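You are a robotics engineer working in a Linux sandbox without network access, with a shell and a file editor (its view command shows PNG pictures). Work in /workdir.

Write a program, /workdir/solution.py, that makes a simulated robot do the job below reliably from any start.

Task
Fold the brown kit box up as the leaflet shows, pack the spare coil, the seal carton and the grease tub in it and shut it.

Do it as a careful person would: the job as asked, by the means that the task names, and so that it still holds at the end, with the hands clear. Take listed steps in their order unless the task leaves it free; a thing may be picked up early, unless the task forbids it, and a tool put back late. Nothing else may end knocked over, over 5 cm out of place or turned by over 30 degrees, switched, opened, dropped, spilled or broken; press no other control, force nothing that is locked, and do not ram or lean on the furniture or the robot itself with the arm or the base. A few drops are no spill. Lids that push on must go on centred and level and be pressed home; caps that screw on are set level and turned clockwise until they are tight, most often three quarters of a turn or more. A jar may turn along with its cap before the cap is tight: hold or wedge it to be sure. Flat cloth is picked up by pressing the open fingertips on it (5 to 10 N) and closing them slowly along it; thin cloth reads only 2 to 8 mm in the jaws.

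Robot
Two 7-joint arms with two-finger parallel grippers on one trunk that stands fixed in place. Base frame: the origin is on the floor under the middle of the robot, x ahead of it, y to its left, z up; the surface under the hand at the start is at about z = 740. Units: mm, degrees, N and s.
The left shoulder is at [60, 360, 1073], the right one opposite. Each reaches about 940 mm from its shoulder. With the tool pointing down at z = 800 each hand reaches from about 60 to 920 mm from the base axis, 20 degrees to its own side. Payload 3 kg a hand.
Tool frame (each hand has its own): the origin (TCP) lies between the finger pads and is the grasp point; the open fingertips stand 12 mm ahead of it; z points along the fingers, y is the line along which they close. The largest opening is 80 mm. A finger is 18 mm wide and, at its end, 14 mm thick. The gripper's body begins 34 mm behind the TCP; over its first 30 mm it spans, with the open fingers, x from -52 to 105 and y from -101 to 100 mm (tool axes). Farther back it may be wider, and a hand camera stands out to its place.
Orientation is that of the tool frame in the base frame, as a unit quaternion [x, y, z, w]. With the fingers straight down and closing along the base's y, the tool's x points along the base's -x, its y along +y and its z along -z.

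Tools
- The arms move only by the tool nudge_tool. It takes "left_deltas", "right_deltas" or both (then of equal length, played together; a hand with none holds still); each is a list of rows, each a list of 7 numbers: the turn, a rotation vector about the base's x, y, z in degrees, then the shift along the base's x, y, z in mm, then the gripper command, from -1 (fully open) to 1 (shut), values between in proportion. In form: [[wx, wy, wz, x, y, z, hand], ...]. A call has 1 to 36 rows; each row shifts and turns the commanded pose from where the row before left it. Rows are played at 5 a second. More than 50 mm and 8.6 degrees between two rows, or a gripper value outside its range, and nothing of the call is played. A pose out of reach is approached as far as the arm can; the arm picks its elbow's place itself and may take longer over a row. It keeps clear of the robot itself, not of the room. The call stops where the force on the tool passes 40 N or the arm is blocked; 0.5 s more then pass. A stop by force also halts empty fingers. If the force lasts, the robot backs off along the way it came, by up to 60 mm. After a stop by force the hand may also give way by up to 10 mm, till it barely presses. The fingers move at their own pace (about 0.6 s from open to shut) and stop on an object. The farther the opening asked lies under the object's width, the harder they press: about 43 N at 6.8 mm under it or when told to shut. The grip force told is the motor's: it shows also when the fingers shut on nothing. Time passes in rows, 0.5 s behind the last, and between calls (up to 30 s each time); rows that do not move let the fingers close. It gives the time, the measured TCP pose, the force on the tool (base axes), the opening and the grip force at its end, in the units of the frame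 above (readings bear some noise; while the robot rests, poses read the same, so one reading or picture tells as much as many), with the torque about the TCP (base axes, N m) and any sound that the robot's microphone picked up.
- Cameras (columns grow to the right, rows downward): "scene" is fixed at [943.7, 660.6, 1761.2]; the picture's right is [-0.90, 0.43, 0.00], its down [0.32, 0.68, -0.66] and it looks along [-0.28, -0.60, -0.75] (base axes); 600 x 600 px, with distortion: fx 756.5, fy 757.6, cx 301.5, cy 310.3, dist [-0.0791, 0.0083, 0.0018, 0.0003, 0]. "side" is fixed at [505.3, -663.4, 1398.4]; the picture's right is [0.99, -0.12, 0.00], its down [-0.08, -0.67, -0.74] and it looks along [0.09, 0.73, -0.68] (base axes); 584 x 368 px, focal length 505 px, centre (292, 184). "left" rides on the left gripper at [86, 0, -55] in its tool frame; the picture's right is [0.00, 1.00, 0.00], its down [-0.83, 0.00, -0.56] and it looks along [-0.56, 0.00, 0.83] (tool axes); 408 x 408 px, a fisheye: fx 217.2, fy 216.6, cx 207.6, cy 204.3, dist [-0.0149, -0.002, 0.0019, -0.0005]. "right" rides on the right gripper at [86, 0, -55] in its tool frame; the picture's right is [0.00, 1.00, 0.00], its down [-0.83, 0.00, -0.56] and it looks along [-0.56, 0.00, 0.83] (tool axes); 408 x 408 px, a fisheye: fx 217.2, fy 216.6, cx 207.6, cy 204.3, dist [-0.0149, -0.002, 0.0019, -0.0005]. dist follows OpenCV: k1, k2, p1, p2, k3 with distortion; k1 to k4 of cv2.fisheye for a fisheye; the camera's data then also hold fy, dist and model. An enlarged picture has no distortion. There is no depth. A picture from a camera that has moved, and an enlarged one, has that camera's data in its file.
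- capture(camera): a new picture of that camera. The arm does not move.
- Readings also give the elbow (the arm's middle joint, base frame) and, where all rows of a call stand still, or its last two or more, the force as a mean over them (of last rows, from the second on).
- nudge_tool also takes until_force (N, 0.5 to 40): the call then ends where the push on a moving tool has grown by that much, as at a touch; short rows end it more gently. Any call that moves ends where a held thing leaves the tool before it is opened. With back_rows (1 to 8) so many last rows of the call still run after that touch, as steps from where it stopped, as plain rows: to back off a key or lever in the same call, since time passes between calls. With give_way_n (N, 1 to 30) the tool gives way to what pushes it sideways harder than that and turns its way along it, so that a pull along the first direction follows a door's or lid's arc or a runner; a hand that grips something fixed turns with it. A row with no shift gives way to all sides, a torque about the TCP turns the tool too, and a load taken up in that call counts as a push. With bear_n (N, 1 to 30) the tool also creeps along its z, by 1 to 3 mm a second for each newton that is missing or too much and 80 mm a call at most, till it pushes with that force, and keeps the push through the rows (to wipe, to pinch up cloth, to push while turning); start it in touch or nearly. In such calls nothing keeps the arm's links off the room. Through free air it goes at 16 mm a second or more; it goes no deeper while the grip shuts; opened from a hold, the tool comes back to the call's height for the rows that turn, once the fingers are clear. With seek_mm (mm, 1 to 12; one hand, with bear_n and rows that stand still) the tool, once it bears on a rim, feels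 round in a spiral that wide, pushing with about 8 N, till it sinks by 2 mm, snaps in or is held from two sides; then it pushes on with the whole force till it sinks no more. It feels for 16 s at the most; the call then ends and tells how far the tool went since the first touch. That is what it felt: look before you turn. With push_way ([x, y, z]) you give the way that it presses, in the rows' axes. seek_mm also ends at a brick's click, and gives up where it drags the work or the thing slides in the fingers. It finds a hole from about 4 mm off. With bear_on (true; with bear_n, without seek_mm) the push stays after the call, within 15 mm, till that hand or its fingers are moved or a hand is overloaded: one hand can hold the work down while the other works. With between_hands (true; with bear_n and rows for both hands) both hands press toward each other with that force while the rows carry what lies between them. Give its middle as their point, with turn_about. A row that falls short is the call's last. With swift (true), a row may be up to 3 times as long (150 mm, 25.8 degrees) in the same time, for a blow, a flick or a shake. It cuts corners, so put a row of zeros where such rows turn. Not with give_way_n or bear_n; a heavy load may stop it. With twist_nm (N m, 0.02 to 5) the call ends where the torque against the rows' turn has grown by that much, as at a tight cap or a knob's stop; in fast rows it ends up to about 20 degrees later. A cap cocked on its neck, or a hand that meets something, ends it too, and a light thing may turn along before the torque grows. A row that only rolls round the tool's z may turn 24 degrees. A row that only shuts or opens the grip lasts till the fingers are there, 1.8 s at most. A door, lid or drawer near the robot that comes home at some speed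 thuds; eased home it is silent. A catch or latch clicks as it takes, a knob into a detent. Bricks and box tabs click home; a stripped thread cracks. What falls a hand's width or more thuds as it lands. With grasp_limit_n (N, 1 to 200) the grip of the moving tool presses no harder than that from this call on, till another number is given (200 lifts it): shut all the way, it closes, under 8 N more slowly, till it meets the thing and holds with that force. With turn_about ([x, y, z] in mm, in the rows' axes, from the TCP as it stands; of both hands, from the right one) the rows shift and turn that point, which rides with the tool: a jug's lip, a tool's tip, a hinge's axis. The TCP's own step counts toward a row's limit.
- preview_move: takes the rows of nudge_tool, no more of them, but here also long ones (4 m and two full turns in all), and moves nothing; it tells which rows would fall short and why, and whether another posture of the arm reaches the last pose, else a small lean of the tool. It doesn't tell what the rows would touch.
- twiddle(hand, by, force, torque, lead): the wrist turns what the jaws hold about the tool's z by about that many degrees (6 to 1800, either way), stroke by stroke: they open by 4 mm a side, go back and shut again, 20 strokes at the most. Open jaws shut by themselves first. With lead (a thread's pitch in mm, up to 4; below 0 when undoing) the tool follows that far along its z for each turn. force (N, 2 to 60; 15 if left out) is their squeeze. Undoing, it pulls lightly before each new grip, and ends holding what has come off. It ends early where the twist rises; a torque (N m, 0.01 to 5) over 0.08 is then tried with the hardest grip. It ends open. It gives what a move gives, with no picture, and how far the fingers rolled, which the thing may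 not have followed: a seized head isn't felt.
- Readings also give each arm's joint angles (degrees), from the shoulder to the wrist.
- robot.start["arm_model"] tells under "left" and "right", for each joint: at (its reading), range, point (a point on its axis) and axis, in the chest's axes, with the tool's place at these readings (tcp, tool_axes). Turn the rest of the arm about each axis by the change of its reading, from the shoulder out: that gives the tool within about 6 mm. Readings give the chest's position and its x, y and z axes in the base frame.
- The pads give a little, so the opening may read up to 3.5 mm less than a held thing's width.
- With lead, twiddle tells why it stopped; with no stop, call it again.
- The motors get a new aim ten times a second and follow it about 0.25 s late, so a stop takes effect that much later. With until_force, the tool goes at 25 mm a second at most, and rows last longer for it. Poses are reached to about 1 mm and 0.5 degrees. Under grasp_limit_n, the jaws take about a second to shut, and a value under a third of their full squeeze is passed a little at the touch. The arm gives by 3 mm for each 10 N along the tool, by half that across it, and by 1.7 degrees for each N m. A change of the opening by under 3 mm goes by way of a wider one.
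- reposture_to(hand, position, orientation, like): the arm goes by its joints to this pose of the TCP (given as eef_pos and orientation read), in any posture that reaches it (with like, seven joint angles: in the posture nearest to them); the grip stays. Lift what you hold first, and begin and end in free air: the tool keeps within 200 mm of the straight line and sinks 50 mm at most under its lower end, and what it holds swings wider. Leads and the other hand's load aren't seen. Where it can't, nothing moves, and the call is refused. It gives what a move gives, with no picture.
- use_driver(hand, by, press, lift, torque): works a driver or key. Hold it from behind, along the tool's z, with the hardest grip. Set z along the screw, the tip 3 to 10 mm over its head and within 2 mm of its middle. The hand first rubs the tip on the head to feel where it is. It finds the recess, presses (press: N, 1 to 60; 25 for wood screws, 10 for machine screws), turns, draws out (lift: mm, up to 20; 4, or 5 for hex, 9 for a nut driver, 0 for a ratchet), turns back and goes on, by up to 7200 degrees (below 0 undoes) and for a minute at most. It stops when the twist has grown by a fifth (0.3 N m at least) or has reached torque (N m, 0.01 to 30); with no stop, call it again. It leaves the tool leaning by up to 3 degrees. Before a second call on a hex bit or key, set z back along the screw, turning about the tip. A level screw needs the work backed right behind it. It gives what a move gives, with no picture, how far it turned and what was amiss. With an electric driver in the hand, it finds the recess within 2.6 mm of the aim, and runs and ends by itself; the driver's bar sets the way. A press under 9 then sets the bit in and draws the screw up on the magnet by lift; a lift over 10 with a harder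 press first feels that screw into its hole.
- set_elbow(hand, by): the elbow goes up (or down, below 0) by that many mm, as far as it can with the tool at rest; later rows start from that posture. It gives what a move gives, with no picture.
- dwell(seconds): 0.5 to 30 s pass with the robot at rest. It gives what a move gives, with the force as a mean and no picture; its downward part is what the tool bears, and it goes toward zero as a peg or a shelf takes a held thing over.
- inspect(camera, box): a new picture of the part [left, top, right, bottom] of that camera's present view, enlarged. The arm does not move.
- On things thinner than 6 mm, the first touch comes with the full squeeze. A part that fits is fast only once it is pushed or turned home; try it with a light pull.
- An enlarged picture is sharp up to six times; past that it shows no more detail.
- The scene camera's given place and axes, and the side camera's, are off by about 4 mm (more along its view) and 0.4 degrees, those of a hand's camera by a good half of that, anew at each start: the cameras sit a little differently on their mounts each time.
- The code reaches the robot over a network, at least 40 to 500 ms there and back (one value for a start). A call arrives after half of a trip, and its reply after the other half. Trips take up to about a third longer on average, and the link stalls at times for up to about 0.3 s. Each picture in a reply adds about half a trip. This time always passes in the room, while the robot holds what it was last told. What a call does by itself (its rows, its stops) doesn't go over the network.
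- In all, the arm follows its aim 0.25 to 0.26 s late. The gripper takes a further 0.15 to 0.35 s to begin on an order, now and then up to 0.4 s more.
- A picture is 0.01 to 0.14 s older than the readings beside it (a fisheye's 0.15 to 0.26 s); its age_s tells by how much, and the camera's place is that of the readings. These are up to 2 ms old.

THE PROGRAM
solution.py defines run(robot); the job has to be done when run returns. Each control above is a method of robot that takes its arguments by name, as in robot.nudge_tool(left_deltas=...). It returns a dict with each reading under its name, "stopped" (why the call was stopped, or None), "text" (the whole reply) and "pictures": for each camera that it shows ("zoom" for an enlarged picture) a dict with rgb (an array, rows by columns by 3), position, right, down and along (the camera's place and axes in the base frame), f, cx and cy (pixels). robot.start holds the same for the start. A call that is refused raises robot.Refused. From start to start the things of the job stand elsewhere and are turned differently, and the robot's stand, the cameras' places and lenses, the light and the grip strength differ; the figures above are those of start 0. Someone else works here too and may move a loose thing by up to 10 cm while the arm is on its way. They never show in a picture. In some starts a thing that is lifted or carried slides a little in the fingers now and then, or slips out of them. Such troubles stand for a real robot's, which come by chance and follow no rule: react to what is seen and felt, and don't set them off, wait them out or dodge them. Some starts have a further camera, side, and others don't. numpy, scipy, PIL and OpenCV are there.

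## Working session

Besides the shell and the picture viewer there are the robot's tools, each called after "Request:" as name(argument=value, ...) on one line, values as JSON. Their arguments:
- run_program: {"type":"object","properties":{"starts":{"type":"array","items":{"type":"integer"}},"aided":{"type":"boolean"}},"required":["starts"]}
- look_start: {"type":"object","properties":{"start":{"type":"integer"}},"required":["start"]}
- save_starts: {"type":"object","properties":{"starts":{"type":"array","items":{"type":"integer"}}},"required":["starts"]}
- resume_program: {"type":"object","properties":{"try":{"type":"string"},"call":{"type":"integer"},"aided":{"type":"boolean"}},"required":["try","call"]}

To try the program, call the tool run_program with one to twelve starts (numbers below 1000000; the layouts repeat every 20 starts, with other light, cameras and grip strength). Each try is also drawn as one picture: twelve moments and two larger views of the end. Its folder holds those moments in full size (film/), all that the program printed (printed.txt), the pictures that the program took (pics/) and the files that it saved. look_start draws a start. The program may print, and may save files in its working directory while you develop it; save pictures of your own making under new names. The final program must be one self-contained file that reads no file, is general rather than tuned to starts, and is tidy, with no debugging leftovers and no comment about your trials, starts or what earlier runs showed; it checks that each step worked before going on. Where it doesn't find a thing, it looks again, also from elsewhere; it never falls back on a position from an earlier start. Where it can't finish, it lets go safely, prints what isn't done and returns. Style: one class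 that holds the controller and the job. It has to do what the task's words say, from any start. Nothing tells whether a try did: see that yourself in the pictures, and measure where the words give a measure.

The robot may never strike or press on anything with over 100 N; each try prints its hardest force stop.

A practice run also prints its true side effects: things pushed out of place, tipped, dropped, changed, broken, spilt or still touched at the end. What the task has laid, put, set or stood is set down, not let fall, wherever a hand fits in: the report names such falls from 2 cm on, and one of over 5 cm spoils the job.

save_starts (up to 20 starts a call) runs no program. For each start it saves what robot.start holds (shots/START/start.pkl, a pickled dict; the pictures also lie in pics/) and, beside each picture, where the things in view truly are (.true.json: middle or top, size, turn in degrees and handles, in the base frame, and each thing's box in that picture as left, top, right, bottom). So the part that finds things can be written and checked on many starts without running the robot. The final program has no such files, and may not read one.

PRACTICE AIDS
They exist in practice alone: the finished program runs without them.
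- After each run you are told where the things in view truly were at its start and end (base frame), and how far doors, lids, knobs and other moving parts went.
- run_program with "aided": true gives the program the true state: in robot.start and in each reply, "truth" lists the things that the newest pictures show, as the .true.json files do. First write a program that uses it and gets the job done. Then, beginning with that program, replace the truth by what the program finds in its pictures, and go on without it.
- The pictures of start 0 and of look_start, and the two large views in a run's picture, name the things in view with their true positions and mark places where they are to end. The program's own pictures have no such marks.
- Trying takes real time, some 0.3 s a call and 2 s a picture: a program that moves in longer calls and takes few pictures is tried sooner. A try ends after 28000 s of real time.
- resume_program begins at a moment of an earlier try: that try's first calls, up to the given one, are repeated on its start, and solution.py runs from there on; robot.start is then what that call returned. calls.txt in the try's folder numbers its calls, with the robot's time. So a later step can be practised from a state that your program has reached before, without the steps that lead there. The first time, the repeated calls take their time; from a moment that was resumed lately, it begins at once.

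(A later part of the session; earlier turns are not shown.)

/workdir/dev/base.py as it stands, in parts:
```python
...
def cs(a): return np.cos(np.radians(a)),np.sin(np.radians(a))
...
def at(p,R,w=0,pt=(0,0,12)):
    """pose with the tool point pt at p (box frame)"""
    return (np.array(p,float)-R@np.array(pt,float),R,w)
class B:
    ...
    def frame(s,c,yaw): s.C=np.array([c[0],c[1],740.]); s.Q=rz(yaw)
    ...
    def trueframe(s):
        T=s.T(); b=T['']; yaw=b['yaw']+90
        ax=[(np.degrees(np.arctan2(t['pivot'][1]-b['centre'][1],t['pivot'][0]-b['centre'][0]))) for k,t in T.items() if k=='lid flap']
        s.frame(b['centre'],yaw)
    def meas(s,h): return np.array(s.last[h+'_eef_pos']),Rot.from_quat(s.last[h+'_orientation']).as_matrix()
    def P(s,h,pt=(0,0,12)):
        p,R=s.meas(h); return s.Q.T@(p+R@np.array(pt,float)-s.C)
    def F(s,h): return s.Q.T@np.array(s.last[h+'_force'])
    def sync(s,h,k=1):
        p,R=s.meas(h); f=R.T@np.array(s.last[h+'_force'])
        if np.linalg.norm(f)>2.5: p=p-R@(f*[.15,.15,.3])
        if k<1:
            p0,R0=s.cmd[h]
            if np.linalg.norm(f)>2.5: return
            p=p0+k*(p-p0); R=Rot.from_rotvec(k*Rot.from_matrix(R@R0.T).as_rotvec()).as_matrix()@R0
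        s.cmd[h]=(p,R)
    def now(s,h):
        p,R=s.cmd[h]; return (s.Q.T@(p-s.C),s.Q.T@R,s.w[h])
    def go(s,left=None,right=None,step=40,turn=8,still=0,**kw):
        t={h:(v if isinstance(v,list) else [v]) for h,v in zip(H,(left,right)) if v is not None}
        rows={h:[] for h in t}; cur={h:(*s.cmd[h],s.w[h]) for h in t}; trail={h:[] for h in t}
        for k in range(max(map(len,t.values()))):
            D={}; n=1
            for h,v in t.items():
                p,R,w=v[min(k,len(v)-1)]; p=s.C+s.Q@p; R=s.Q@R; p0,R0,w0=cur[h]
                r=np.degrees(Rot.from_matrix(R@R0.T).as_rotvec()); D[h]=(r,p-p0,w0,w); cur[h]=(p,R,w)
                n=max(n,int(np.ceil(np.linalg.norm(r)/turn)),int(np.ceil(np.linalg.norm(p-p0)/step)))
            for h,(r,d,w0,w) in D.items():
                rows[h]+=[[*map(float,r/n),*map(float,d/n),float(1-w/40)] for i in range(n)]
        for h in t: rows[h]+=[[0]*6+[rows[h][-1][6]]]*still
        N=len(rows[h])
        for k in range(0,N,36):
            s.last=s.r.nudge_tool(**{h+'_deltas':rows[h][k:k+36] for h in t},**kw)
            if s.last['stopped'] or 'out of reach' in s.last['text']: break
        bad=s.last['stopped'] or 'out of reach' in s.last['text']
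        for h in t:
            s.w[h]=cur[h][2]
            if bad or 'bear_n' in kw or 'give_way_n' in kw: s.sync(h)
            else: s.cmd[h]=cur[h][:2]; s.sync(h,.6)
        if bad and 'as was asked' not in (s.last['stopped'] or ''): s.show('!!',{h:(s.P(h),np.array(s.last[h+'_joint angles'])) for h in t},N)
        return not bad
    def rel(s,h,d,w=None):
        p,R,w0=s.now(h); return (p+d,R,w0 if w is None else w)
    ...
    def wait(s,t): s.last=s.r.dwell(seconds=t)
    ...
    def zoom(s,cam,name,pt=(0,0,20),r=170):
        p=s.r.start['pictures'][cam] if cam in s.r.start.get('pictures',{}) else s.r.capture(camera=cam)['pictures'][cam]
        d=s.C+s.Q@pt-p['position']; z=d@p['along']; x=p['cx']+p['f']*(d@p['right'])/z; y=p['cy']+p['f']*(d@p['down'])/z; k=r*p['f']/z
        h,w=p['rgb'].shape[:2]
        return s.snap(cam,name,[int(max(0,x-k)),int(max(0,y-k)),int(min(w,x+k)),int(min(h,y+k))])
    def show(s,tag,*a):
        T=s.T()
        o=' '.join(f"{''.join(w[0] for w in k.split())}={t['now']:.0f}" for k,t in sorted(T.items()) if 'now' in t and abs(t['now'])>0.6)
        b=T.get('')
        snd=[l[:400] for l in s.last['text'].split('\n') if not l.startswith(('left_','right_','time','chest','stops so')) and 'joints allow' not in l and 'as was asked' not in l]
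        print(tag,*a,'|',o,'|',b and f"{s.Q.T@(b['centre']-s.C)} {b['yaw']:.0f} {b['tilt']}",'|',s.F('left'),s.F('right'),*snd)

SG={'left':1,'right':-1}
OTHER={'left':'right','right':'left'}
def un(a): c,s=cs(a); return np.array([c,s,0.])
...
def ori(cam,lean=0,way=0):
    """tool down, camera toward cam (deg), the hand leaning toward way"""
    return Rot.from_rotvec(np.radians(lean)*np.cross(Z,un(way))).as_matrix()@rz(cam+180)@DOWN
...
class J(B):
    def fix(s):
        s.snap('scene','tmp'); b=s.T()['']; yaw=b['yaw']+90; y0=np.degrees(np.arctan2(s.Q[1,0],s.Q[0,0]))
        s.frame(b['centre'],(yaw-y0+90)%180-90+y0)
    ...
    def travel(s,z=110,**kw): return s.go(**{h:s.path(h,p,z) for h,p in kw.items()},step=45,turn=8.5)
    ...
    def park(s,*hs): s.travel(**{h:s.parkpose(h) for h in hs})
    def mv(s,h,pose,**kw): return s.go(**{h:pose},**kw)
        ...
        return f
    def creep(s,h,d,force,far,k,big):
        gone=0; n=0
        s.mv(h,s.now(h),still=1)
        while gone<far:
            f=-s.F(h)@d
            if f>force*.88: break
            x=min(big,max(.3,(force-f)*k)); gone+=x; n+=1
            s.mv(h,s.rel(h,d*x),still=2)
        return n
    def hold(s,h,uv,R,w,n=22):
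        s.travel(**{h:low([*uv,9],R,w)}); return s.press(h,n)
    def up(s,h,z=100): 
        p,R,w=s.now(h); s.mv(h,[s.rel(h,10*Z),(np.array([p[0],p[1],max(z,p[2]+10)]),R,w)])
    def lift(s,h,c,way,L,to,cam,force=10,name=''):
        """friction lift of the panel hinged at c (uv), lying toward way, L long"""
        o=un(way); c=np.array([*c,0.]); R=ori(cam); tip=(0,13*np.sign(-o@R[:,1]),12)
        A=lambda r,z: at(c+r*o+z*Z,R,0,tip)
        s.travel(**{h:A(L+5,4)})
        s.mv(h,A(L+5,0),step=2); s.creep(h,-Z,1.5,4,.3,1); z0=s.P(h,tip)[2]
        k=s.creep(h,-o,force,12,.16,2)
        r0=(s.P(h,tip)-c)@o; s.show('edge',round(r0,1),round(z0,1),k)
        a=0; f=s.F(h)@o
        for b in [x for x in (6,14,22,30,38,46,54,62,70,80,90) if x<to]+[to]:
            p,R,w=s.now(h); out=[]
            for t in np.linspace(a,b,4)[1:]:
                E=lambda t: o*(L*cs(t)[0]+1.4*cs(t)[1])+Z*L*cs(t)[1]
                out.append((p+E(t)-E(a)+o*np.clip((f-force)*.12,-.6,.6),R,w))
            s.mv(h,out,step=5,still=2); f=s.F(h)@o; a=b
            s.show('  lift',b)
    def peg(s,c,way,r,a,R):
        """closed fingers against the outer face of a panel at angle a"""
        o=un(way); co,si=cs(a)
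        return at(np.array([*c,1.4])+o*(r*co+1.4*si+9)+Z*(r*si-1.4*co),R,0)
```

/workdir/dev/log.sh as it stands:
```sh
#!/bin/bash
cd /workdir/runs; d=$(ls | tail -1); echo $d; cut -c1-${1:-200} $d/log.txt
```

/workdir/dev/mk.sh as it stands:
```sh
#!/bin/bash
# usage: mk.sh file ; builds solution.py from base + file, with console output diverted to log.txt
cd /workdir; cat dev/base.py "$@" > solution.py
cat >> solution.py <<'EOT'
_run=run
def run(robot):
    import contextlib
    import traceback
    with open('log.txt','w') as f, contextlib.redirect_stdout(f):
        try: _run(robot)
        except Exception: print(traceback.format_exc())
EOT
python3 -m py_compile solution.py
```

```bash
cd /workdir; cat > dev/e.py <<'EOT'
def run(robot):
    b=J(robot); b.frame([480,0],0)
    b.sync=lambda h,k=1: None
    rng=np.random.default_rng(0)
    def err(h):
        p,R=b.meas(h); return np.r_[p-b.cmd[h][0],np.degrees(Rot.from_matrix(R@b.cmd[h][1].T).as_rotvec())]
    for i in range(9):
        T={h:at((rng.uniform(-100,200),SG[h]*rng.uniform(130,160),70),ori(rng.choice([0,180,90*SG[h]]))) for h in H}
        b.travel(z=160,**T); e=[[err(h)] for h in H]
        b.go(**T,still=2)
        for k,h in enumerate(H): e[k].append(err(h))
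        b.go(**{h:b.rel(h,-6*Z) for h in H},step=1.5)
        for k,h in enumerate(H): e[k].append(err(h))
        b.go(**{h:b.rel(h,[0,-6*SG[h],0]) for h in H},step=.75)
        for k,h in enumerate(H): e[k].append(err(h))
        for k,h in enumerate(H): print(h[0],*[x[:3] for x in e[k]],e[k][-1][3:])
EOT
dev/mk.sh dev/e.py
```

```text
(no output)
```

Request:
run_program(starts=[0], aided=true)

```text
start 0: the program ran to its end; ended at 95 s after 36 calls; force stops 0; side effects: none; picture: runs/027_start0/film.png
truly, at the start (base frame, mm): brown kit box middle [551.0, -33.0, 741.0], turned -101.0 degrees; spare coil middle [527.0, 181.0, 754.0], turned 120.0 degrees; brown kit box inside top [553.0, -34.0, 743.0], turned -101.0 degrees; seal carton middle [693.0, 196.0, 753.0], turned 73.0 degrees; grease tub middle [635.0, -268.0, 754.0], turned 151.0 degrees; brown kit box right side middle [530.0, -134.0, 741.0], turned to 0.0 degrees (shut 90.0, open 0.0); brown kit box right back ear middle [619.0, -152.0, 741.0], turned to 0.0 degrees (shut 90.0, open 0.0); brown kit box right front ear middle [440.0, -116.0, 741.0], turned to -0.0 degrees (shut 90.0, open 0.0); brown kit box right lid wing middle [708.0, -160.0, 741.0], turned to 0.0 degrees (shut 90.0, open 0.0); locating ring middle [538.0, 402.0, 745.0], turned 90.0 degrees; sprue bush middle [628.0, 407.0, 761.0], turned -90.0 degrees; brown kit box left front ear middle [481.0, 86.0, 741.0], turned to -0.0 degrees (shut 90.0, open 0.0); brown kit box back wall middle [640.0, -51.0, 741.0], turned to -0.0 degrees (shut 90.0, open 0.0); brown kit box left side middle [572.0, 68.0, 741.0], turned to 0.0 degrees (shut 90.0, open 0.0); spacer block middle [443.0, 457.0, 757.0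], turned -90.0 degrees; lifting eye middle [688.0, 407.0, 773.0], turned -90.0 degrees
truly, at the end (base frame, mm): brown kit box middle [551.0, -33.0, 741.0], turned -101.0 degrees; spare coil middle [527.0, 181.0, 754.0], turned 120.0 degrees; brown kit box inside top [553.0, -34.0, 743.0], turned -101.0 degrees; seal carton middle [693.0, 196.0, 753.0], turned 73.0 degrees; grease tub middle [635.0, -268.0, 754.0], turned 151.0 degrees; brown kit box right front ear middle [440.0, -116.0, 741.0], turned to -0.0 degrees (shut 90.0, open 0.0); brown kit box right side middle [530.0, -134.0, 741.0], turned to 0.0 degrees (shut 90.0, open 0.0); brown kit box left side middle [572.0, 68.0, 741.0], turned to 0.0 degrees (shut 90.0, open 0.0); brown kit box left front ear middle [481.0, 86.0, 741.0], turned to -0.0 degrees (shut 90.0, open 0.0); brown kit box front wall middle [462.0, -15.0, 741.0], turned to -0.0 degrees (shut 90.0, open 0.0); brown kit box wall top middle [438.0, -10.0, 741.0], turned to -0.0 degrees (shut 90.0, open 0.0); brown kit box left back ear middle [660.0, 50.0, 741.0], turned to 0.0 degrees (shut 90.0, open 0.0); brown kit box right back ear middle [619.0, -152.0, 741.0], turned to 0.0 degrees (shut 90.0, open 0.0); brown kit box inner wall middle [414.0, -5.0, 741.0], turned to 0.0 degrees (shut 90.0, open 0.0); brown kit box back wall middle [640.0, -51.0, 741.0], turned to -0.0 degrees (shut 90.0, open 0.0); brown kit box left lid wing middle [745.0, 22.0, 741.0], turned to 0.0 degrees (shut 90.0, open 0.0)
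truly, parts that move: brown kit box right side turns from 90 (shut) to 0 (open) degrees: 0 at the start, 0 to 0 on the way, 0 at the end; brown kit box right back ear turns from 90 (shut) to 0 (open) degrees: 0 at the start, 0 to 0 on the way, 0 at the end; brown kit box right front ear turns from 90 (shut) to 0 (open) degrees: -0 at the start, -0 to -0 on the way, -0 at the end; brown kit box right lid wing turns from 90 (shut) to 0 (open) degrees: 0 at the start, 0 to 0 on the way, 0 at the end; brown kit box left front ear turns from 90 (shut) to 0 (open) degrees: -0 at the start, -0 to -0 on the way, -0 at the end; brown kit box back wall turns from 90 (shut) to 0 (open) degrees: -0 at the start, -0 to -0 on the way, -0 at the end; brown kit box left side turns from 90 (shut) to 0 (open) degrees: 0 at the start, 0 to 0 on the way, 0 at the end; brown kit box left back ear turns from 90 (shut) to 0 (open) degrees: 0 at the start, 0 to 0 on the way, 0 at the end
```

```bash
cd /workdir; dev/log.sh 400
```

```text
027_start0
l [ 1.5 -2.4  1.1] [ 1.3 -1.9  0.6] [ 0.2 -1.   0.9] [-0.1 -0.6  0.7] [ 0.1 -0.  -0.1]
r [-1.8 -1.4  0.2] [-1.7 -1.4  0.1] [-0.9 -0.3 -0.5] [-1.1  1.7 -1.1] [ 0.   0.  -0.1]
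l [ 3.3 -1.1 -1.6] [ 3.3 -1.1 -1.6] [ 1.8 -2.2 -0.9] [ 0.6 -1.2  0.6] [-0.2  0.  -0.3]
r [-3.4 -0.1  0.5] [-3.4 -0.1  0.5] [-0.7  1.9  0.2] [-0.7  2.9 -0.9] [-0.2 -0.1  0. ]
l [-0.5 -3.3  0.3] [-0.1 -3.3  0. ] [ 1.2 -1.5  0.2] [ 1.9 -2.   1.3] [-0.1 -0.2 -0.1]
r [-4.4  2.3  1.2] [-4.1  1.9  1.1] [-1.7  2.   1. ] [ 0.   2.1 -0.1] [0.1 0.1 0. ]
l [ 0.4 -3.7  2. ] [ 0.1 -3.8  1.9] [ 0.1 -1.5  1.4] [ 0.4 -1.7 -0.1] [ 0.   0.2 -0.2]
r [-1.3  0.2 -1.3] [-1.4 -0.  -1.3] [-1.1  1.1 -0.4] [-0.5  2.1  0.5] [ 0.1 -0.1  0. ]
l [2.  2.9 2.2] [1.9 2.9 2.2] [1.2 0.1 1.7] [ 0.7 -1.4  0.7] [ 0.   0.  -0.1]
r [-1.1  0.6 -1.7] [-1.4  0.5 -1.6] [-1.7  1.9 -0.1] [-1.6  2.9 -1. ] [-0.1 -0.1  0.1]
l [ 2.5 -1.3  3.4] [ 2.4 -1.1  3.4] [ 1.9 -1.8  1.5] [ 1.  -2.2  1.2] [0.1 0.1 0. ]
r [-1.2  4.8  1.6] [-0.9  5.1  1.3] [-1.   3.1  0.1] [-2.5  3.4 -1.1] [-0.1 -0.1  0.1]
l [1.8 0.1 1.9] [1.9 0.1 1.9] [ 1.4 -1.4  1.1] [ 1.2 -2.1  0.3] [0.1 0.1 0. ]
r [-0.8  2.2 -0.4] [-1.1  1.9 -0.4] [-1.9  2.4 -0.6] [-0.6  2.4 -0.4] [0.  0.1 0. ]
l [ 3.9 -2.1  1. ] [ 3.8 -2.   1. ] [ 2.2 -2.4  0.7] [ 0.8 -2.   1.2] [-0.1  0.1  0. ]
r [-0.7  3.9 -1.8] [-0.7  3.9 -1.6] [-1.7  3.  -0.4] [-0.6  2.7 -0.9] [0.  0.2 0.2]
l [ 4.1 -2.2  4.3] [ 4.4 -1.7  4.1] [ 2.5 -3.6  1.8] [ 0.2 -2.4  0.8] [-0.1  0.1  0. ]
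r [-3.5  4.5  0.3] [-3.5  4.9  0.1] [-2.2  4.  -0.4] [-2.6  4.2 -0.4] [-0.1 -0.2  0. ]
```

```bash
cd /workdir; python3 - <<'EOT'
s=open('/workdir/dev/base.py').read()
s=s.replace("else: s.cmd[h]=cur[h][:2]; s.sync(h,.6)","""else:
                s.cmd[h]=cur[h][:2]; d=[x for x in np.linalg.norm(np.array(rows[h])[:,3:6],axis=1) if x>0]
                if d: s.sync(h,.6 if len(d)>1 and max(d[-3:])<2.6 else .2)""")
a=s.index("    def creep("); b=s.index("    def hold(")
s=s[:a]+"""    def creep(s,h,d,force,far,k=.16,big=2):
        gone=0; n=0
        s.mv(h,s.now(h),still=1)
        while gone<far:
            f=-s.F(h)@d
            if f>force*.88: break
            x=min(big,max(.3,(force-f)*k)); gone+=x; n+=1
            s.mv(h,s.rel(h,d*x),step=.55,still=2)
        return n
"""+s[b:]
a=s.index("    def lift("); b=s.index("        r0=(s.P(h,tip)-c)@o")
s=s[:a]+'''    def lift(s,h,c,way,L,to,cam,hold,force=10):
        """friction lift of the panel hinged at c (uv), lying toward way, L long"""
        o=un(way); c=np.array([*c,0.]); R=ori(cam); tip=(0,13*np.sign(-o@R[:,1]),12)
        A=lambda r,z: at(c+r*o+z*Z,R,0,tip)
        s.travel(**{h:A(L+6,14)})
        s.mv(h,A(L+4,6),step=2); s.mv(h,A(L+4,-6),step=1.5,until_force=2); z0=s.P(h,tip)[2]
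        hold()
        k=s.creep(h,-o,force,12)
'''+s[b:]
open('/workdir/dev/base.py','w').write(s)
EOT
cat > dev/steps.py <<'EOT'
def drag(b,to,yaw,h='right'):
    for k in range(3):
        b.hold(h,(50,0),ori(180),78,10)
        p,R,w=b.now(h); b.frame(to,yaw)
        b.mv(h,(p,R,w),step=8,turn=2); b.up(h,30); b.fix(); b.show('dragged',b.C)
        if np.linalg.norm(b.C[:2]-to)<15: break
def side(b,h):
    g=SG[h]; k=OTHER[h]
    b.lift(h,(0,81.5*g),90*g,43.5,50,180,lambda: b.hold(k,(0,-45*g),ori(-90*g,10,-90*g),50))
    b.mv(h,b.rel(h,[0,25*g,0]),step=5); b.show('rest')
    R=ori(90*g); c=(0,81.5*g)
    b.travel(z=40,**{h:at((0,145*g,8),R)})
    b.mv(h,[at((0,(81.5+9+1.4+43.5*cs(a)[0])*g,max(4,43.5*cs(a)[1]-10)),R) for a in range(25,91,5)],step=4); b.show('90')
    R=ori(90*g,8,90*g)
    b.mv(h,[b.peg(c,90*g,34,a,R) for a in range(95,151,5)],step=4,still=2); b.show(150)
    b.wait(5)
    b.mv(h,[b.peg(c,90*g,34,a,R) for a in range(145,85,-10)]+[at((0,120*g,36),R)],step=8); b.show('rel')
    b.up(k); b.show('up')
def earpeg(g,f,e,R,d=32,z=29,s=85):
    """g: side, f: -1 front, +1 back"""
    hinge=np.array([66*f,g*(81.5+(z+6)/np.tan(np.radians(s))),z]); co,si=cs(e)
    t=np.array([f*co,-g*si,0]); n=np.array([f*si,g*co,0])
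    loc=R.T@n; corner=R@np.array([9*np.clip(loc[0]*4,-1,1),13*np.clip(loc[1]*4,-1,1),0])
    sup=9*abs(loc[0])+13*abs(loc[1]); corner=corner+n*(sup-corner@n)
    return at(hinge+d*t+1.4*n+corner,R)
def ear(b,h,f,top=150):
    g=SG[h]; R=ori(180 if f<0 else 0)
    b.travel(**{h:earpeg(g,f,-30,R)})
    b.mv(h,[earpeg(g,f,e,R) for e in range(-20,91,10)],step=7); b.show('e90')
    b.mv(h,[earpeg(g,f,e,R) for e in range(100,top+1,5)],step=5,still=2); b.show('etop')
    b.wait(3)
    b.mv(h,[earpeg(g,f,e,R) for e in range(top-10,60,-10)],step=7); b.up(h); b.show('erel')
EOT
cat > dev/e.py <<'EOT'
def run(robot):
    b=J(robot); b.trueframe()
    b.park('left','right')
    drag(b,[470,-20],0); b.park('right')
    side(b,'right'); b.fix()
    b.park('left','right')
    side(b,'left'); b.fix()
    b.park('left','right')
    for h in H:
        k=OTHER[h]
        b.hold(k,(160,0),ori(0),78); ear(b,h,-1); b.up(k); b.park(h,k); b.fix()
        b.hold(k,(-115,0),ori(180),78); ear(b,h,1); b.up(k); b.park(h,k); b.fix()
    b.zoom('scene','ears')
EOT
dev/mk.sh dev/steps.py dev/e.py
```

```text
(no output)
```

Request:
run_program(starts=[0], aided=true)

```text
start 0: the program ran to its end; ended at 330 s after 154 calls; force stops 0; side effects: none; picture: runs/028_start0/film.png
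truly, at the start (base frame, mm): brown kit box middle [551.0, -33.0, 741.0], turned -101.0 degrees; spare coil middle [527.0, 181.0, 754.0], turned 120.0 degrees; brown kit box inside top [553.0, -34.0, 743.0], turned -101.0 degrees; seal carton middle [693.0, 196.0, 753.0], turned 73.0 degrees; grease tub middle [635.0, -268.0, 754.0], turned 151.0 degrees; brown kit box right side middle [530.0, -134.0, 741.0], turned to 0.0 degrees (shut 90.0, open 0.0); brown kit box right back ear middle [619.0, -152.0, 741.0], turned to 0.0 degrees (shut 90.0, open 0.0); brown kit box right front ear middle [440.0, -116.0, 741.0], turned to -0.0 degrees (shut 90.0, open 0.0); brown kit box right lid wing middle [708.0, -160.0, 741.0], turned to 0.0 degrees (shut 90.0, open 0.0); locating ring middle [538.0, 402.0, 745.0], turned 90.0 degrees; sprue bush middle [628.0, 407.0, 761.0], turned -90.0 degrees; brown kit box left front ear middle [481.0, 86.0, 741.0], turned to -0.0 degrees (shut 90.0, open 0.0); brown kit box back wall middle [640.0, -51.0, 741.0], turned to -0.0 degrees (shut 90.0, open 0.0); brown kit box left side middle [572.0, 68.0, 741.0], turned to 0.0 degrees (shut 90.0, open 0.0); spacer block middle [443.0, 457.0, 757.0], turned -90.0 degrees; lifting eye middle [688.0, 407.0, 773.0], turned -90.0 degrees
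truly, at the end (base frame, mm): brown kit box middle [490.0, -22.0, 742.0], turned -95.0 degrees; spare coil middle [527.0, 181.0, 754.0], turned 120.0 degrees; brown kit box inside top [492.0, -23.0, 743.0], turned -95.0 degrees; seal carton middle [693.0, 196.0, 753.0], turned 73.0 degrees; grease tub middle [635.0, -268.0, 754.0], turned 151.0 degrees; locating ring middle [538.0, 402.0, 745.0], turned 90.0 degrees; spacer block middle [443.0, 457.0, 757.0], turned -90.0 degrees; brown kit box right side middle [482.0, -108.0, 763.0], turned to 79.1 degrees (shut 90.0, open 0.0); core insert middle [538.0, 465.0, 751.0], turned -90.0 degrees; sprue bush middle [628.0, 407.0, 761.0], turned -90.0 degrees; brown kit box right front ear middle [416.0, -75.0, 768.0], turned to 82.8 degrees (shut 90.0, open 0.0); brown kit box right back ear middle [553.0, -90.0, 767.0], turned to 83.6 degrees (shut 90.0, open 0.0); spacer block middle [443.0, 527.0, 757.0], turned -90.0 degrees; brown kit box left side middle [497.0, 63.0, 763.0], turned to 77.5 degrees (shut 90.0, open 0.0); guide pillar middle [628.0, 467.0, 761.0], turned -90.0 degrees; brown kit box left front ear middle [425.0, 44.0, 768.0], turned to 79.6 degrees (shut 90.0, open 0.0)
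truly, parts that move: brown kit box right side turns from 90 (shut) to 0 (open) degrees: 0 at the start, 0 to 142.8 on the way, 79.1 at the end; brown kit box right back ear turns from 90 (shut) to 0 (open) degrees: 0 at the start, -19.1 to 145.2 on the way, 83.6 at the end; brown kit box right front ear turns from 90 (shut) to 0 (open) degrees: -0 at the start, -19.1 to 144.4 on the way, 82.8 at the end; brown kit box right lid wing turns from 90 (shut) to 0 (open) degrees: 0 at the start, 0 to 0.2 on the way, 0.2 at the end; brown kit box left front ear turns from 90 (shut) to 0 (open) degrees: -0 at the start, -15 to 138.9 on the way, 79.6 at the end; brown kit box back wall turns from 90 (shut) to 0 (open) degrees: -0 at the start, -0.1 to 0.1 on the way, 0 at the end; brown kit box left side turns from 90 (shut) to 0 (open) degrees: 0 at the start, 0 to 141.5 on the way, 77.5 at the end; brown kit box left back ear turns from 90 (shut) to 0 (open) degrees: 0 at the start, -15 to 150.1 on the way, 86.5 at the end
```

```bash
cd /workdir; dev/log.sh 250 | grep -v '  lift [1-4]'
```

```text
028_start0
dragged [482. -21. 740.] |  | [0. 0. 1.] -95 0 | [ 0.2  0.7 -0.2] [ 0.3  0.7 -0.2]
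edge 43.4 0.3 7 |  | [ 2.1 -0.8  1. ] -95 0 | [-5.   3.4 22.4] [ 0.6 -9.3  3.7]
  lift 6 | rs=4 | [ 2.1 -0.8  1. ] -95 0 | [-6.4  3.  23. ] [ 2.6 -8.8  0. ]
  lift 50 | rs=52 | [3.  0.3 1. ] -95 0 | [-5.2  4.7 22.1] [-1.8 -7.5  2.8]
rest | rs=24 | [3.  0.3 1. ] -95 0 | [-4.2  5.2 23.1] [-0.6 -1.1 -0.3]
90 | rs=89 | [3.  0.3 1. ] -95 0 | [-3.7  3.4 21.7] [-0.4 -3.3  2.6]
150 | rbe=-15 rfe=-15 rs=142 | [3.  0.3 1. ] -95 0 | [-2.8  3.6 22.4] [ 0.3 -7.5  6.5]
rel | rbe=-7 rfe=-7 rs=84 | [3.  0.3 1. ] -95 0 | [-3.4  3.7 22.7] [0.7 1.2 0.1]
up | rbe=-7 rfe=-7 rs=84 | [3.  0.3 2. ] -95 0 | [ 0.1 -0.1 -0.6] [-0.7 -0.6  0.3]
edge 41.9 0.4 12 | rbe=-7 rfe=-7 rs=83 | [ 1.1 -0.9  1. ] -95 0 | [ 1.9 10.6 -1. ] [-3.1 -3.9 21.5]
  lift 6 | ls=4 rbe=-7 rfe=-7 rs=83 | [ 1.1 -0.9  1. ] -95 0 | [ 1.5 10.3 -0.3] [-3.5 -3.6 22.1]
  lift 50 | ls=52 rbe=-7 rfe=-7 rs=83 | [ 1.2 -1.9  1. ] -95 0 | [-0.8  6.8  4.2] [-2.3 -5.3 22.2]
rest | ls=24 rbe=-7 rfe=-7 rs=83 | [ 1.2 -1.9  1. ] -95 0 | [-0.4  1.4  0.3] [-2.9 -5.1 22.4]
90 | ls=86 rbe=-7 rfe=-7 rs=83 | [ 1.2 -1.9  1. ] -95 0 | [1.1 2.4 2. ] [-2.2 -4.6 21.5]
150 | lbe=-12 lfe=-12 ls=141 rbe=-7 rfe=-7 rs=83 | [ 1.2 -1.9  1. ] -95 0 | [-0.8  3.2  8.7] [-1.3 -3.5 21.7]
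rel | lbe=-1 lfe=-1 ls=83 rbe=-7 rfe=-7 rs=83 | [ 1.1 -0.9  1. ] -95 0 | [ 0.3 -1.   0.3] [-1.4 -3.7 22.5]
up | lbe=-1 lfe=-1 ls=83 rbe=-7 rfe=-7 rs=83 | [ 1.2 -1.9  1. ] -95 0 | [ 0.1  0.6 -0.5] [0.  0.  0.5]
e90 | lbe=-1 lfe=86 ls=90 | [1.8 2.2 2. ] -95 0 | [ 0.3  1.3 -0.3] [-4.4 -1.9 21.6]
etop | lfe=139 ls=78 rbe=-7 | [1.8 2.2 2. ] -95 0 | [-0.5 -0.8  0.7] [-3.4 -2.9 23.1]
erel | lbe=-1 lfe=80 ls=78 rbe=-7 | [1.8 2.2 2. ] -95 0 | [ 0.8  0.4 -0.9] [-1.3 -3.4 19.6]
e90 | lbe=90 lfe=80 ls=90 rbe=-7 rfe=-7 | [0. 0. 2.] -95 0 | [0.9 0.1 0.1] [-5.4 -2.4 20.6]
etop | lbe=150 lfe=80 ls=78 rfe=-7 rs=83 | [0. 0. 2.] -95 0 | [ 0.4 -0.4  0. ] [-5.4 -3.5 20.5]
erel | lbe=87 lfe=80 ls=78 rfe=-7 rs=83 | [0. 0. 2.] -95 0 | [0.3 1.  0.2] [-4.4 -1.9 19.8]
e90 | rbe=-7 rfe=87 rs=91 | [ 2.2 -1.8  2. ] -95 0 | [-3.7  3.  20.6] [0.4 0.2 0.3]
etop | lbe=86 rfe=144 rs=82 | [ 2.2 -1.8  2. ] -95 0 | [-3.8  3.  22.8] [-1.4  1.1 -0.1]
erel | lbe=86 rbe=-7 rfe=83 rs=81 | [ 2.2 -1.8  2. ] -95 0 | [-2.6  3.7 20.6] [ 0.2 -0.3  0. ]
e90 | lbe=86 lfe=80 rbe=90 rfe=83 rs=92 | [1.  0.1 2. ] -95 0 | [-4.6  3.1 21.3] [-0.  -0.7 -1.3]
etop | lbe=86 lfe=80 ls=78 rbe=145 rfe=83 rs=81 | [ 1.1 -0.9  2. ] -95 0 | [-5.2  2.9 21.1] [-0.1  1.3  0.6]
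erel | lfe=80 ls=78 rbe=84 rfe=83 rs=79 | [ 1.1 -0.9  2. ] -95 0 | [-4.3  2.6 22. ] [-0.6  0.2 -0.1]
```

```bash
cd /workdir; cat >> dev/steps.py <<'EOT'
def die(p,n,w,t,v=0,cam=-90):
    """leading fingertip touching the surface at p (u,z) whose outward normal is n (u,z)"""
    R=ori(cam,t,180); sg=np.sign(R[0,1]); n=np.array([n[0],0,n[1]])
    k=np.clip(-sg*(R[:,1]@n)*4,-1,1)
    return at((p[0],v,p[1]),R,w,(0,sg*(w/2+6.5+6.5*k),12))
def inner(phi,r):
    """point on the inner wall's outer face, phi = wall top + inner wall angle, front wall upright"""
    a=min(phi,90); p=np.array([-69,44.9])+6.1*np.array(cs(90-a)); n=np.array(cs(180-phi))
    return p+r*np.array(cs(90-phi))+1.4*n,n
EOT
cat > dev/e.py <<'EOT'
def run(robot):
    b=J(robot); b.frame([490,-22],-5); b.w={'left':0,'right':0}
    h,k='right','left'
    b.lift(h,(-69,0),180,91.3,50,-90,lambda: b.hold(k,(35,0),ori(0),78),force=7)
    b.mv(h,b.rel(h,[-40,0,0]),step=5); b.show('rest')
    b.up(k); b.fix(); b.hold(k,(150,0),ori(0),78); b.fix()
    w,t=34,15
    b.travel(**{h:die((-175,22),(-1,0),w,t)})
    P=lambda a: (-69-91.3*cs(a)[0]-1.4-5,max(22,91.3*cs(a)[1]-14))
    b.mv(h,[die(P(a),(-1,0),w,t) for a in range(25,76,5)],step=6); b.show('75')
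    for phi in range(0,151,15):
        b.mv(h,die(*inner(phi,max(22,30-phi/8)),w,t if phi<=105 else t*(150-phi)/45),step=3,still=2); b.show(phi,b.P(h))
    b.zoom('side','f1',(-60,0,30),130)
    b.mv(h,at((-66,0,18),ori(-90),w),step=2,still=2); b.show('down',b.P(h))
    for w in (24,16,8,0):
        b.mv(h,at((-66,0,18),ori(-90),w),still=4); b.show('pinch',w,b.last[h+'_gripper_width'])
    b.mv(h,at((-66,0,18),ori(-90),30),still=4); b.show('open'); b.up(h); b.up(k); b.park(h,k); b.show('end')
    b.zoom('scene','f2',(-40,0,20),130)
EOT
python3 - <<'EOT'
s=open('/workdir/dev/base.py').read()
s=s.replace("s.mv(h,A(L+4,-6),step=1.5,until_force=2); z0","s.mv(h,A(L+4,-1.5),step=1.5,until_force=2); z0")
open('/workdir/dev/base.py','w').write(s)
EOT
dev/mk.sh dev/steps.py dev/e.py
```

```text
(no output)
```

Request:
resume_program(try="028_start0", call=154, aided=true)

```text
start 0: the program ran to its end; ended at 438 s after 68 calls; force stops 0; side effects: none; picture: runs/029_start0/film.png
truly, at the start (base frame, mm): brown kit box middle [551.0, -33.0, 741.0], turned -101.0 degrees; spare coil middle [527.0, 181.0, 754.0], turned 120.0 degrees; brown kit box inside top [553.0, -34.0, 743.0], turned -101.0 degrees; seal carton middle [693.0, 196.0, 753.0], turned 73.0 degrees; grease tub middle [635.0, -268.0, 754.0], turned 151.0 degrees; brown kit box right side middle [530.0, -134.0, 741.0], turned to 0.0 degrees (shut 90.0, open 0.0); brown kit box right back ear middle [619.0, -152.0, 741.0], turned to 0.0 degrees (shut 90.0, open 0.0); brown kit box right front ear middle [440.0, -116.0, 741.0], turned to -0.0 degrees (shut 90.0, open 0.0); brown kit box right lid wing middle [708.0, -160.0, 741.0], turned to 0.0 degrees (shut 90.0, open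 0.0); locating ring middle [538.0, 402.0, 745.0], turned 90.0 degrees; sprue bush middle [628.0, 407.0, 761.0], turned -90.0 degrees; brown kit box left front ear middle [481.0, 86.0, 741.0], turned to -0.0 degrees (shut 90.0, open 0.0); brown kit box back wall middle [640.0, -51.0, 741.0], turned to -0.0 degrees (shut 90.0, open 0.0); brown kit box left side middle [572.0, 68.0, 741.0], turned to 0.0 degrees (shut 90.0, open 0.0); spacer block middle [443.0, 457.0, 757.0], turned -90.0 degrees; lifting eye middle [688.0, 407.0, 773.0], turned -90.0 degrees
truly, at the end (base frame, mm): brown kit box middle [491.0, -24.0, 742.0], turned -96.0 degrees; spare coil middle [527.0, 181.0, 754.0], turned 120.0 degrees; brown kit box inside top [493.0, -24.0, 743.0], turned -96.0 degrees; seal carton middle [693.0, 196.0, 753.0], turned 73.0 degrees; grease tub middle [635.0, -268.0, 754.0], turned 151.0 degrees; locating ring middle [538.0, 402.0, 745.0], turned 90.0 degrees; spacer block middle [443.0, 457.0, 757.0], turned -90.0 degrees; brown kit box right side middle [481.0, -126.0, 743.0], turned to 2.7 degrees (shut 90.0, open 0.0); core insert middle [538.0, 465.0, 751.0], turned -90.0 degrees; sprue bush middle [628.0, 407.0, 761.0], turned -90.0 degrees; brown kit box right front ear middle [389.0, -117.0, 743.0], turned to 0.2 degrees (shut 90.0, open 0.0); brown kit box right back ear middle [571.0, -135.0, 743.0], turned to 0.1 degrees (shut 90.0, open 0.0); spacer block middle [443.0, 527.0, 757.0], turned -90.0 degrees; guide pillar middle [628.0, 467.0, 761.0], turned -90.0 degrees; brown kit box left side middle [500.0, 62.0, 763.0], turned to 78.1 degrees (shut 90.0, open 0.0); core insert middle [538.0, 527.0, 751.0], turned -90.0 degrees
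truly, parts that move: brown kit box right side turns from 90 (shut) to 0 (open) degrees: 0 at the start, 0 to 11.6 on the way, 2.7 at the end; brown kit box right back ear turns from 90 (shut) to 0 (open) degrees: 0 at the start, 0 to 0.1 on the way, 0.1 at the end; brown kit box right front ear turns from 90 (shut) to 0 (open) degrees: -0 at the start, -0 to 0.2 on the way, 0.2 at the end; brown kit box right lid wing turns from 90 (shut) to 0 (open) degrees: 0 at the start, 0 to 0.2 on the way, 0.2 at the end; brown kit box left front ear turns from 90 (shut) to 0 (open) degrees: -0 at the start, -19.9 to 138.4 on the way, 79.1 at the end; brown kit box back wall turns from 90 (shut) to 0 (open) degrees: -0 at the start, -0.3 to 0.1 on the way, -0 at the end; brown kit box left side turns from 90 (shut) to 0 (open) degrees: 0 at the start, 0 to 143.1 on the way, 78.1 at the end; brown kit box left back ear turns from 90 (shut) to 0 (open) degrees: 0 at the start, -19.9 to 151.9 on the way, 87.5 at the end
```

```bash
cd /workdir; dev/log.sh 250 
```

```text
029_start0
edge 89.3 -1.1 11 | iw=-1 lbe=88 lfe=79 ls=78 rs=3 | [ 1.1 -0.9  1. ] -96 0 | [-0.2  2.3 18.5] [-6.5 -1.7 -0.4]
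  lift 6 | fw=4 iw=2 lbe=88 lfe=79 ls=78 rs=3 wt=2 | [ 2.2 -1.8  1. ] -96 0 | [ 0.6  1.1 18.2] [-5.3  1.8 -0.6]
!! {'right': (array([-168.8,   -0.6,   15.8]), array([  6.6,  30.1,  37.3, 142.3, -55.3,  21.8,   8.4]))} 5 | fw=7 iw=4 lbe=88 lfe=79 ls=78 rs=3 wt=4 | [ 2.2 -1.8  1. ] -96 0 | [ 1.4  1.6 17.5] [-5.5 -1.1  0.4] right hand out of reach, approached as 
  lift 14 | fw=7 iw=4 lbe=88 lfe=79 ls=78 rs=3 wt=4 | [ 2.2 -1.8  1. ] -96 0 | [ 1.4  1.6 17.5] [-5.5 -1.1  0.4] right hand out of reach, approached as far as the arm can: row 3 (row 3: the arm would meet the other arm; short by 4.0 mm and 0.0 degree
!! {'right': (array([-168.8,   -0.6,   15.8]), array([  6.6,  30.1,  37.3, 142.3, -55.3,  21.8,   8.4]))} 5 | fw=7 iw=4 lbe=88 lfe=79 ls=78 rs=3 wt=4 | [ 2.2 -1.8  1. ] -96 0 | [ 1.3  1.4 17.3] [-5.1 -1.4 -0.6] right hand out of reach, approached as 
  lift 22 | fw=7 iw=4 lbe=88 lfe=79 ls=78 rs=3 wt=4 | [ 2.2 -1.8  1. ] -96 0 | [ 1.3  1.4 17.3] [-5.1 -1.4 -0.6] right hand out of reach, approached as far as the arm can: row 1 (row 1: the arm would meet the other arm; short by 4.0 mm and 0.0 degree
!! {'right': (array([-168.7,   -0.5,   15.8]), array([  6.6,  30.1,  37.3, 142.3, -55.3,  21.8,   8.4]))} 5 | fw=7 iw=4 lbe=88 lfe=79 ls=78 rs=3 wt=4 | [ 2.2 -1.8  1. ] -96 0 | [ 1.5  1.  17.2] [-4.4 -0.8 -0.9] right hand out of reach, approached as 
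  lift 30 | fw=7 iw=4 lbe=88 lfe=79 ls=78 rs=3 wt=4 | [ 2.2 -1.8  1. ] -96 0 | [ 1.5  1.  17.2] [-4.4 -0.8 -0.9] right hand out of reach, approached as far as the arm can: row 1 (row 1: the arm would meet the other arm; short by 4.0 mm and 0.0 degree
!! {'right': (array([-168.7,   -0.5,   15.8]), array([  6.6,  30.1,  37.3, 142.2, -55.3,  21.8,   8.4]))} 5 | fw=7 iw=4 lbe=88 lfe=79 ls=78 rs=3 wt=4 | [ 2.2 -1.8  1. ] -96 0 | [ 1.3  1.  18.1] [-4.2 -0.5 -0.2] right hand out of reach, approached as 
  lift 38 | fw=7 iw=4 lbe=88 lfe=79 ls=78 rs=3 wt=4 | [ 2.2 -1.8  1. ] -96 0 | [ 1.3  1.  18.1] [-4.2 -0.5 -0.2] right hand out of reach, approached as far as the arm can: row 1 (row 1: the arm would meet the other arm; short by 4.0 mm and 0.0 degree
!! {'right': (array([-168.7,   -0.5,   15.8]), array([  6.6,  30.1,  37.3, 142.2, -55.3,  21.8,   8.4]))} 5 | fw=7 iw=4 lbe=88 lfe=79 ls=78 rs=3 wt=4 | [ 2.2 -1.8  1. ] -96 0 | [ 1.2  0.7 18.4] [-5.5 -1.7  0. ] right hand out of reach, approached as 
  lift 46 | fw=7 iw=4 lbe=88 lfe=79 ls=78 rs=3 wt=4 | [ 2.2 -1.8  1. ] -96 0 | [ 1.2  0.7 18.4] [-5.5 -1.7  0. ] right hand out of reach, approached as far as the arm can: row 1 (row 1: the arm would meet the other arm; short by 4.0 mm and 0.0 degree
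  lift 50 | fw=7 iw=4 lbe=88 lfe=79 ls=78 rs=3 wt=4 | [ 2.2 -1.8  1. ] -96 0 | [ 2.   0.8 17.3] [-4.7 -0.9 -0.2]
rest | iw=1 lbe=88 lfe=79 ls=78 rs=3 wt=1 | [ 2.2 -1.8  1. ] -96 0 | [ 1.6  0.7 18.7] [ 0.4  0.  -0.1]
75 | iw=1 lbe=88 lfe=79 wt=1 | [0. 0. 2.] -96 0 | [-5.1  1.3 21.5] [-0.2 -0.   0.5]
0 [-102.2   -0.4   70.9] | iw=1 lbe=88 lfe=79 wt=1 | [0. 0. 2.] -96 0 | [-4.5  2.6 22.1] [-0.2 -0.   0. ]
15 [-91.8   0.1  69. ] | iw=1 lbe=88 lfe=79 wt=1 | [0. 0. 2.] -96 0 | [-4.   2.2 21.5] [ 0.5 -0.1  0.6]
30 [-87.8  -0.2  67.8] | iw=1 lbe=88 lfe=79 wt=1 | [0. 0. 2.] -96 0 | [-4.6  1.7 21.4] [0.2 0.3 0.3]
!! {'right': (array([-87.8,  -0.2,  67.8]), array([  3.4,  23. ,  38.2, 138.9, -66.9,  26.7,  15.7]))} 6 | iw=1 lbe=88 lfe=79 wt=1 | [0. 0. 2.] -96 0 | [-4.8  2.1 22.2] [-0.4 -0.5  0. ] right hand out of reach, approached as far as the arm can: row 4
45 [-87.8  -0.2  67.8] | iw=1 lbe=88 lfe=79 wt=1 | [0. 0. 2.] -96 0 | [-4.8  2.1 22.2] [-0.4 -0.5  0. ] right hand out of reach, approached as far as the arm can: row 4 (row 4: the arm would meet the other arm; short by 4.0 mm and 0.0 degrees)
!! {'right': (array([-87.3,  -0.8,  66.8]), array([  3.4,  23.2,  38.1, 138.9, -67.2,  26.6,  15.8]))} 9 | iw=1 lbe=88 lfe=79 wt=1 | [0. 0. 2.] -96 0 | [-4.   2.8 22.3] [ 0.4 -0.3  0.1] right hand out of reach, approached as far as the arm can: row 3
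60 [-87.3  -0.8  66.8] | iw=1 lbe=88 lfe=79 wt=1 | [0. 0. 2.] -96 0 | [-4.   2.8 22.3] [ 0.4 -0.3  0.1] right hand out of reach, approached as far as the arm can: row 3 (row 3: the arm would meet the other arm; short by 3.0 mm and 0.0 degrees)
!! {'right': (array([-87.3,  -0.9,  66.8]), array([  3.4,  23.2,  38.1, 138.9, -67.2,  26.6,  15.8]))} 12 | iw=1 lbe=88 lfe=79 wt=1 | [0. 0. 2.] -96 0 | [-4.   2.1 21.6] [ 0.3 -0.9  0.8] right hand out of reach, approached as far as the arm can: row 
75 [-87.3  -0.9  66.8] | iw=1 lbe=88 lfe=79 wt=1 | [0. 0. 2.] -96 0 | [-4.   2.1 21.6] [ 0.3 -0.9  0.8] right hand out of reach, approached as far as the arm can: row 2 (row 2: the arm would meet the other arm; short by 3.0 mm and 0.0 degrees)
!! {'right': (array([-87.3,  -0.9,  66.8]), array([  3.4,  23.2,  38.1, 138.9, -67.2,  26.6,  15.8]))} 15 | iw=1 lbe=88 lfe=79 wt=1 | [0. 0. 2.] -96 0 | [-4.7  1.  20.7] [ 0.8 -0.2 -0.1] right hand out of reach, approached as far as the arm can: row 
90 [-87.3  -0.9  66.8] | iw=1 lbe=88 lfe=79 wt=1 | [0. 0. 2.] -96 0 | [-4.7  1.  20.7] [ 0.8 -0.2 -0.1] right hand out of reach, approached as far as the arm can: row 2 (row 2: the arm would meet the other arm; short by 3.0 mm and 0.0 degrees)
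!! {'right': (array([-87.3,  -0.9,  66.8]), array([  3.4,  23.2,  38.1, 138.9, -67.2,  26.6,  15.8]))} 17 | iw=1 lbe=88 lfe=79 wt=1 | [0. 0. 2.] -96 0 | [-4.1  3.  21.7] [-0.6 -0.4  0.4] right hand out of reach, approached as far as the arm can: row 
105 [-87.3  -0.9  66.8] | iw=1 lbe=88 lfe=79 wt=1 | [0. 0. 2.] -96 0 | [-4.1  3.  21.7] [-0.6 -0.4  0.4] right hand out of reach, approached as far as the arm can: row 1 (row 1: the arm would meet the other arm; short by 4.0 mm and 0.0 degrees)
!! {'right': (array([-87.3,  -0.9,  66.8]), array([  3.4,  23.2,  38.1, 138.9, -67.2,  26.6,  15.8]))} 17 | iw=1 lbe=88 lfe=79 wt=1 | [0. 0. 2.] -96 0 | [-4.7  2.3 21.8] [-0.3 -0.  -0.6] right hand out of reach, approached as far as the arm can: row 
120 [-87.3  -0.9  66.8] | iw=1 lbe=88 lfe=79 wt=1 | [0. 0. 2.] -96 0 | [-4.7  2.3 21.8] [-0.3 -0.  -0.6] right hand out of reach, approached as far as the arm can: row 2 (row 2: the arm would meet the other arm; short by 3.0 mm and 0.0 degrees)
!! {'right': (array([-87.3,  -0.9,  66.8]), array([  3.4,  23.2,  38.1, 138.9, -67.2,  26.6,  15.8]))} 18 | iw=1 lbe=88 lfe=79 wt=1 | [0. 0. 2.] -96 0 | [-3.4  1.5 20.6] [-0.3 -1.  -0.3] right hand out of reach, approached as far as the arm can: row 
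135 [-87.3  -0.9  66.8] | iw=1 lbe=88 lfe=79 wt=1 | [0. 0. 2.] -96 0 | [-3.4  1.5 20.6] [-0.3 -1.  -0.3] right hand out of reach, approached as far as the arm can: row 4 (row 4: the arm would meet the other arm; short by 3.0 mm and 1.0 degrees)
!! {'right': (array([-87.3,  -0.9,  66.8]), array([  3.4,  23.2,  38.1, 138.9, -67.2,  26.6,  15.8]))} 18 | iw=1 lbe=88 lfe=79 wt=1 | [0. 0. 2.] -96 0 | [-3.7  2.1 20.8] [ 0.1 -0.4 -0.4] right hand out of reach, approached as far as the arm can: row 
150 [-87.3  -0.9  66.8] | iw=1 lbe=88 lfe=79 wt=1 | [0. 0. 2.] -96 0 | [-3.7  2.1 20.8] [ 0.1 -0.4 -0.4] right hand out of reach, approached as far as the arm can: row 2 (row 2: the arm would meet the other arm; short by 3.0 mm and 1.0 degrees)
down [-86.9  -1.3  63.9] | iw=1 lbe=88 lfe=79 wt=1 | [0. 0. 2.] -96 0 | [-4.2  2.  21.5] [-0.1  0.1 -0.9]
!! {'right': (array([-87.2,  -1.3,  64.1]), array([  3. ,  23.8,  38.1, 138.8, -66.7,  26.1,  15. ]))} 6 | iw=1 lbe=88 lfe=79 wt=1 | [0. 0. 2.] -96 0 | [-4.2  1.7 21.8] [-0.   1.2 -0.1] right hand out of reach, approached as far as the arm can: row 1
pinch 24 24.0 | iw=1 lbe=88 lfe=79 wt=1 | [0. 0. 2.] -96 0 | [-4.2  1.7 21.8] [-0.   1.2 -0.1] right hand out of reach, approached as far as the arm can: row 1 (row 1: the arm would meet the other arm; short by 16.0 mm and 4.0 degrees)
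!! {'right': (array([-87.2,  -1.5,  64. ]), array([  3. ,  23.7,  38. , 138.8, -66.8,  26. ,  15.1]))} 6 | iw=1 lbe=88 lfe=79 wt=1 | [0. 0. 2.] -96 0 | [-3.9  1.3 20.8] [-0.1  0.3 -0.1] right hand out of reach, approached as far as the arm can: row 1
pinch 16 16.1 | iw=1 lbe=88 lfe=79 wt=1 | [0. 0. 2.] -96 0 | [-3.9  1.3 20.8] [-0.1  0.3 -0.1] right hand out of reach, approached as far as the arm can: row 1 (row 1: the arm would meet the other arm; short by 26.0 mm and 7.0 degrees)
!! {'right': (array([-86.6,  -1.6,  64.3]), array([  3. ,  23.7,  38. , 138.8, -66.8,  26. ,  15. ]))} 6 | iw=1 lbe=88 lfe=79 wt=1 | [0. 0. 2.] -96 0 | [-3.5  1.6 22. ] [-0.1 -0.2 -1. ] right hand out of reach, approached as far as the arm can: row 1
pinch 8 7.9 | iw=1 lbe=88 lfe=79 wt=1 | [0. 0. 2.] -96 0 | [-3.5  1.6 22. ] [-0.1 -0.2 -1. ] right hand out of reach, approached as far as the arm can: row 1 (row 1: the arm would meet the other arm; short by 25.0 mm and 7.0 degrees)
!! {'right': (array([-86.8,  -1.6,  63.5]), array([  3.1,  23.8,  37.9, 138.8, -67. ,  26. ,  15.3]))} 6 | iw=1 lbe=88 lfe=79 wt=1 | [0. 0. 2.] -96 0 | [-3.6  1.5 21.5] [-0.2  0.1  0.1] right hand out of reach, approached as far as the arm can: row 1
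pinch 0 0.0 | iw=1 lbe=88 lfe=79 wt=1 | [0. 0. 2.] -96 0 | [-3.6  1.5 21.5] [-0.2  0.1  0.1] right hand out of reach, approached as far as the arm can: row 1 (row 1: the arm would meet the other arm; short by 25.0 mm and 7.0 degrees)
!! {'right': (array([-87.1,  -1.7,  63.8]), array([  3.1,  23.7,  37.9, 138.8, -67. ,  26. ,  15.4]))} 6 | iw=1 lbe=88 lfe=79 wt=1 | [0. 0. 2.] -96 0 | [-4.5  1.5 21.5] [-0.   0.3 -0.7] right hand out of reach, approached as far as the arm can: row 1
open | iw=1 lbe=88 lfe=79 wt=1 | [0. 0. 2.] -96 0 | [-4.5  1.5 21.5] [-0.   0.3 -0.7] right hand out of reach, approached as far as the arm can: row 1 (row 1: the arm would meet the other arm; short by 25.0 mm and 7.0 degrees)
!! {'right': (array([-87.1,  -1.7,  63.7]), array([  3.1,  23.7,  37.9, 138.8, -67. ,  26. ,  15.4]))} 2 | iw=1 lbe=88 lfe=79 wt=1 | [0. 0. 2.] -96 0 | [-3.6  1.9 21.6] [ 0.7  1.1 -0.6] right hand out of reach, approached as far as the arm can: row 1
end | ls=78 rs=3 | [-1.  -0.1  2. ] -96 0 | [ 0.5 -0.  -0.2] [-0.5 -0.7 -0.8]
```

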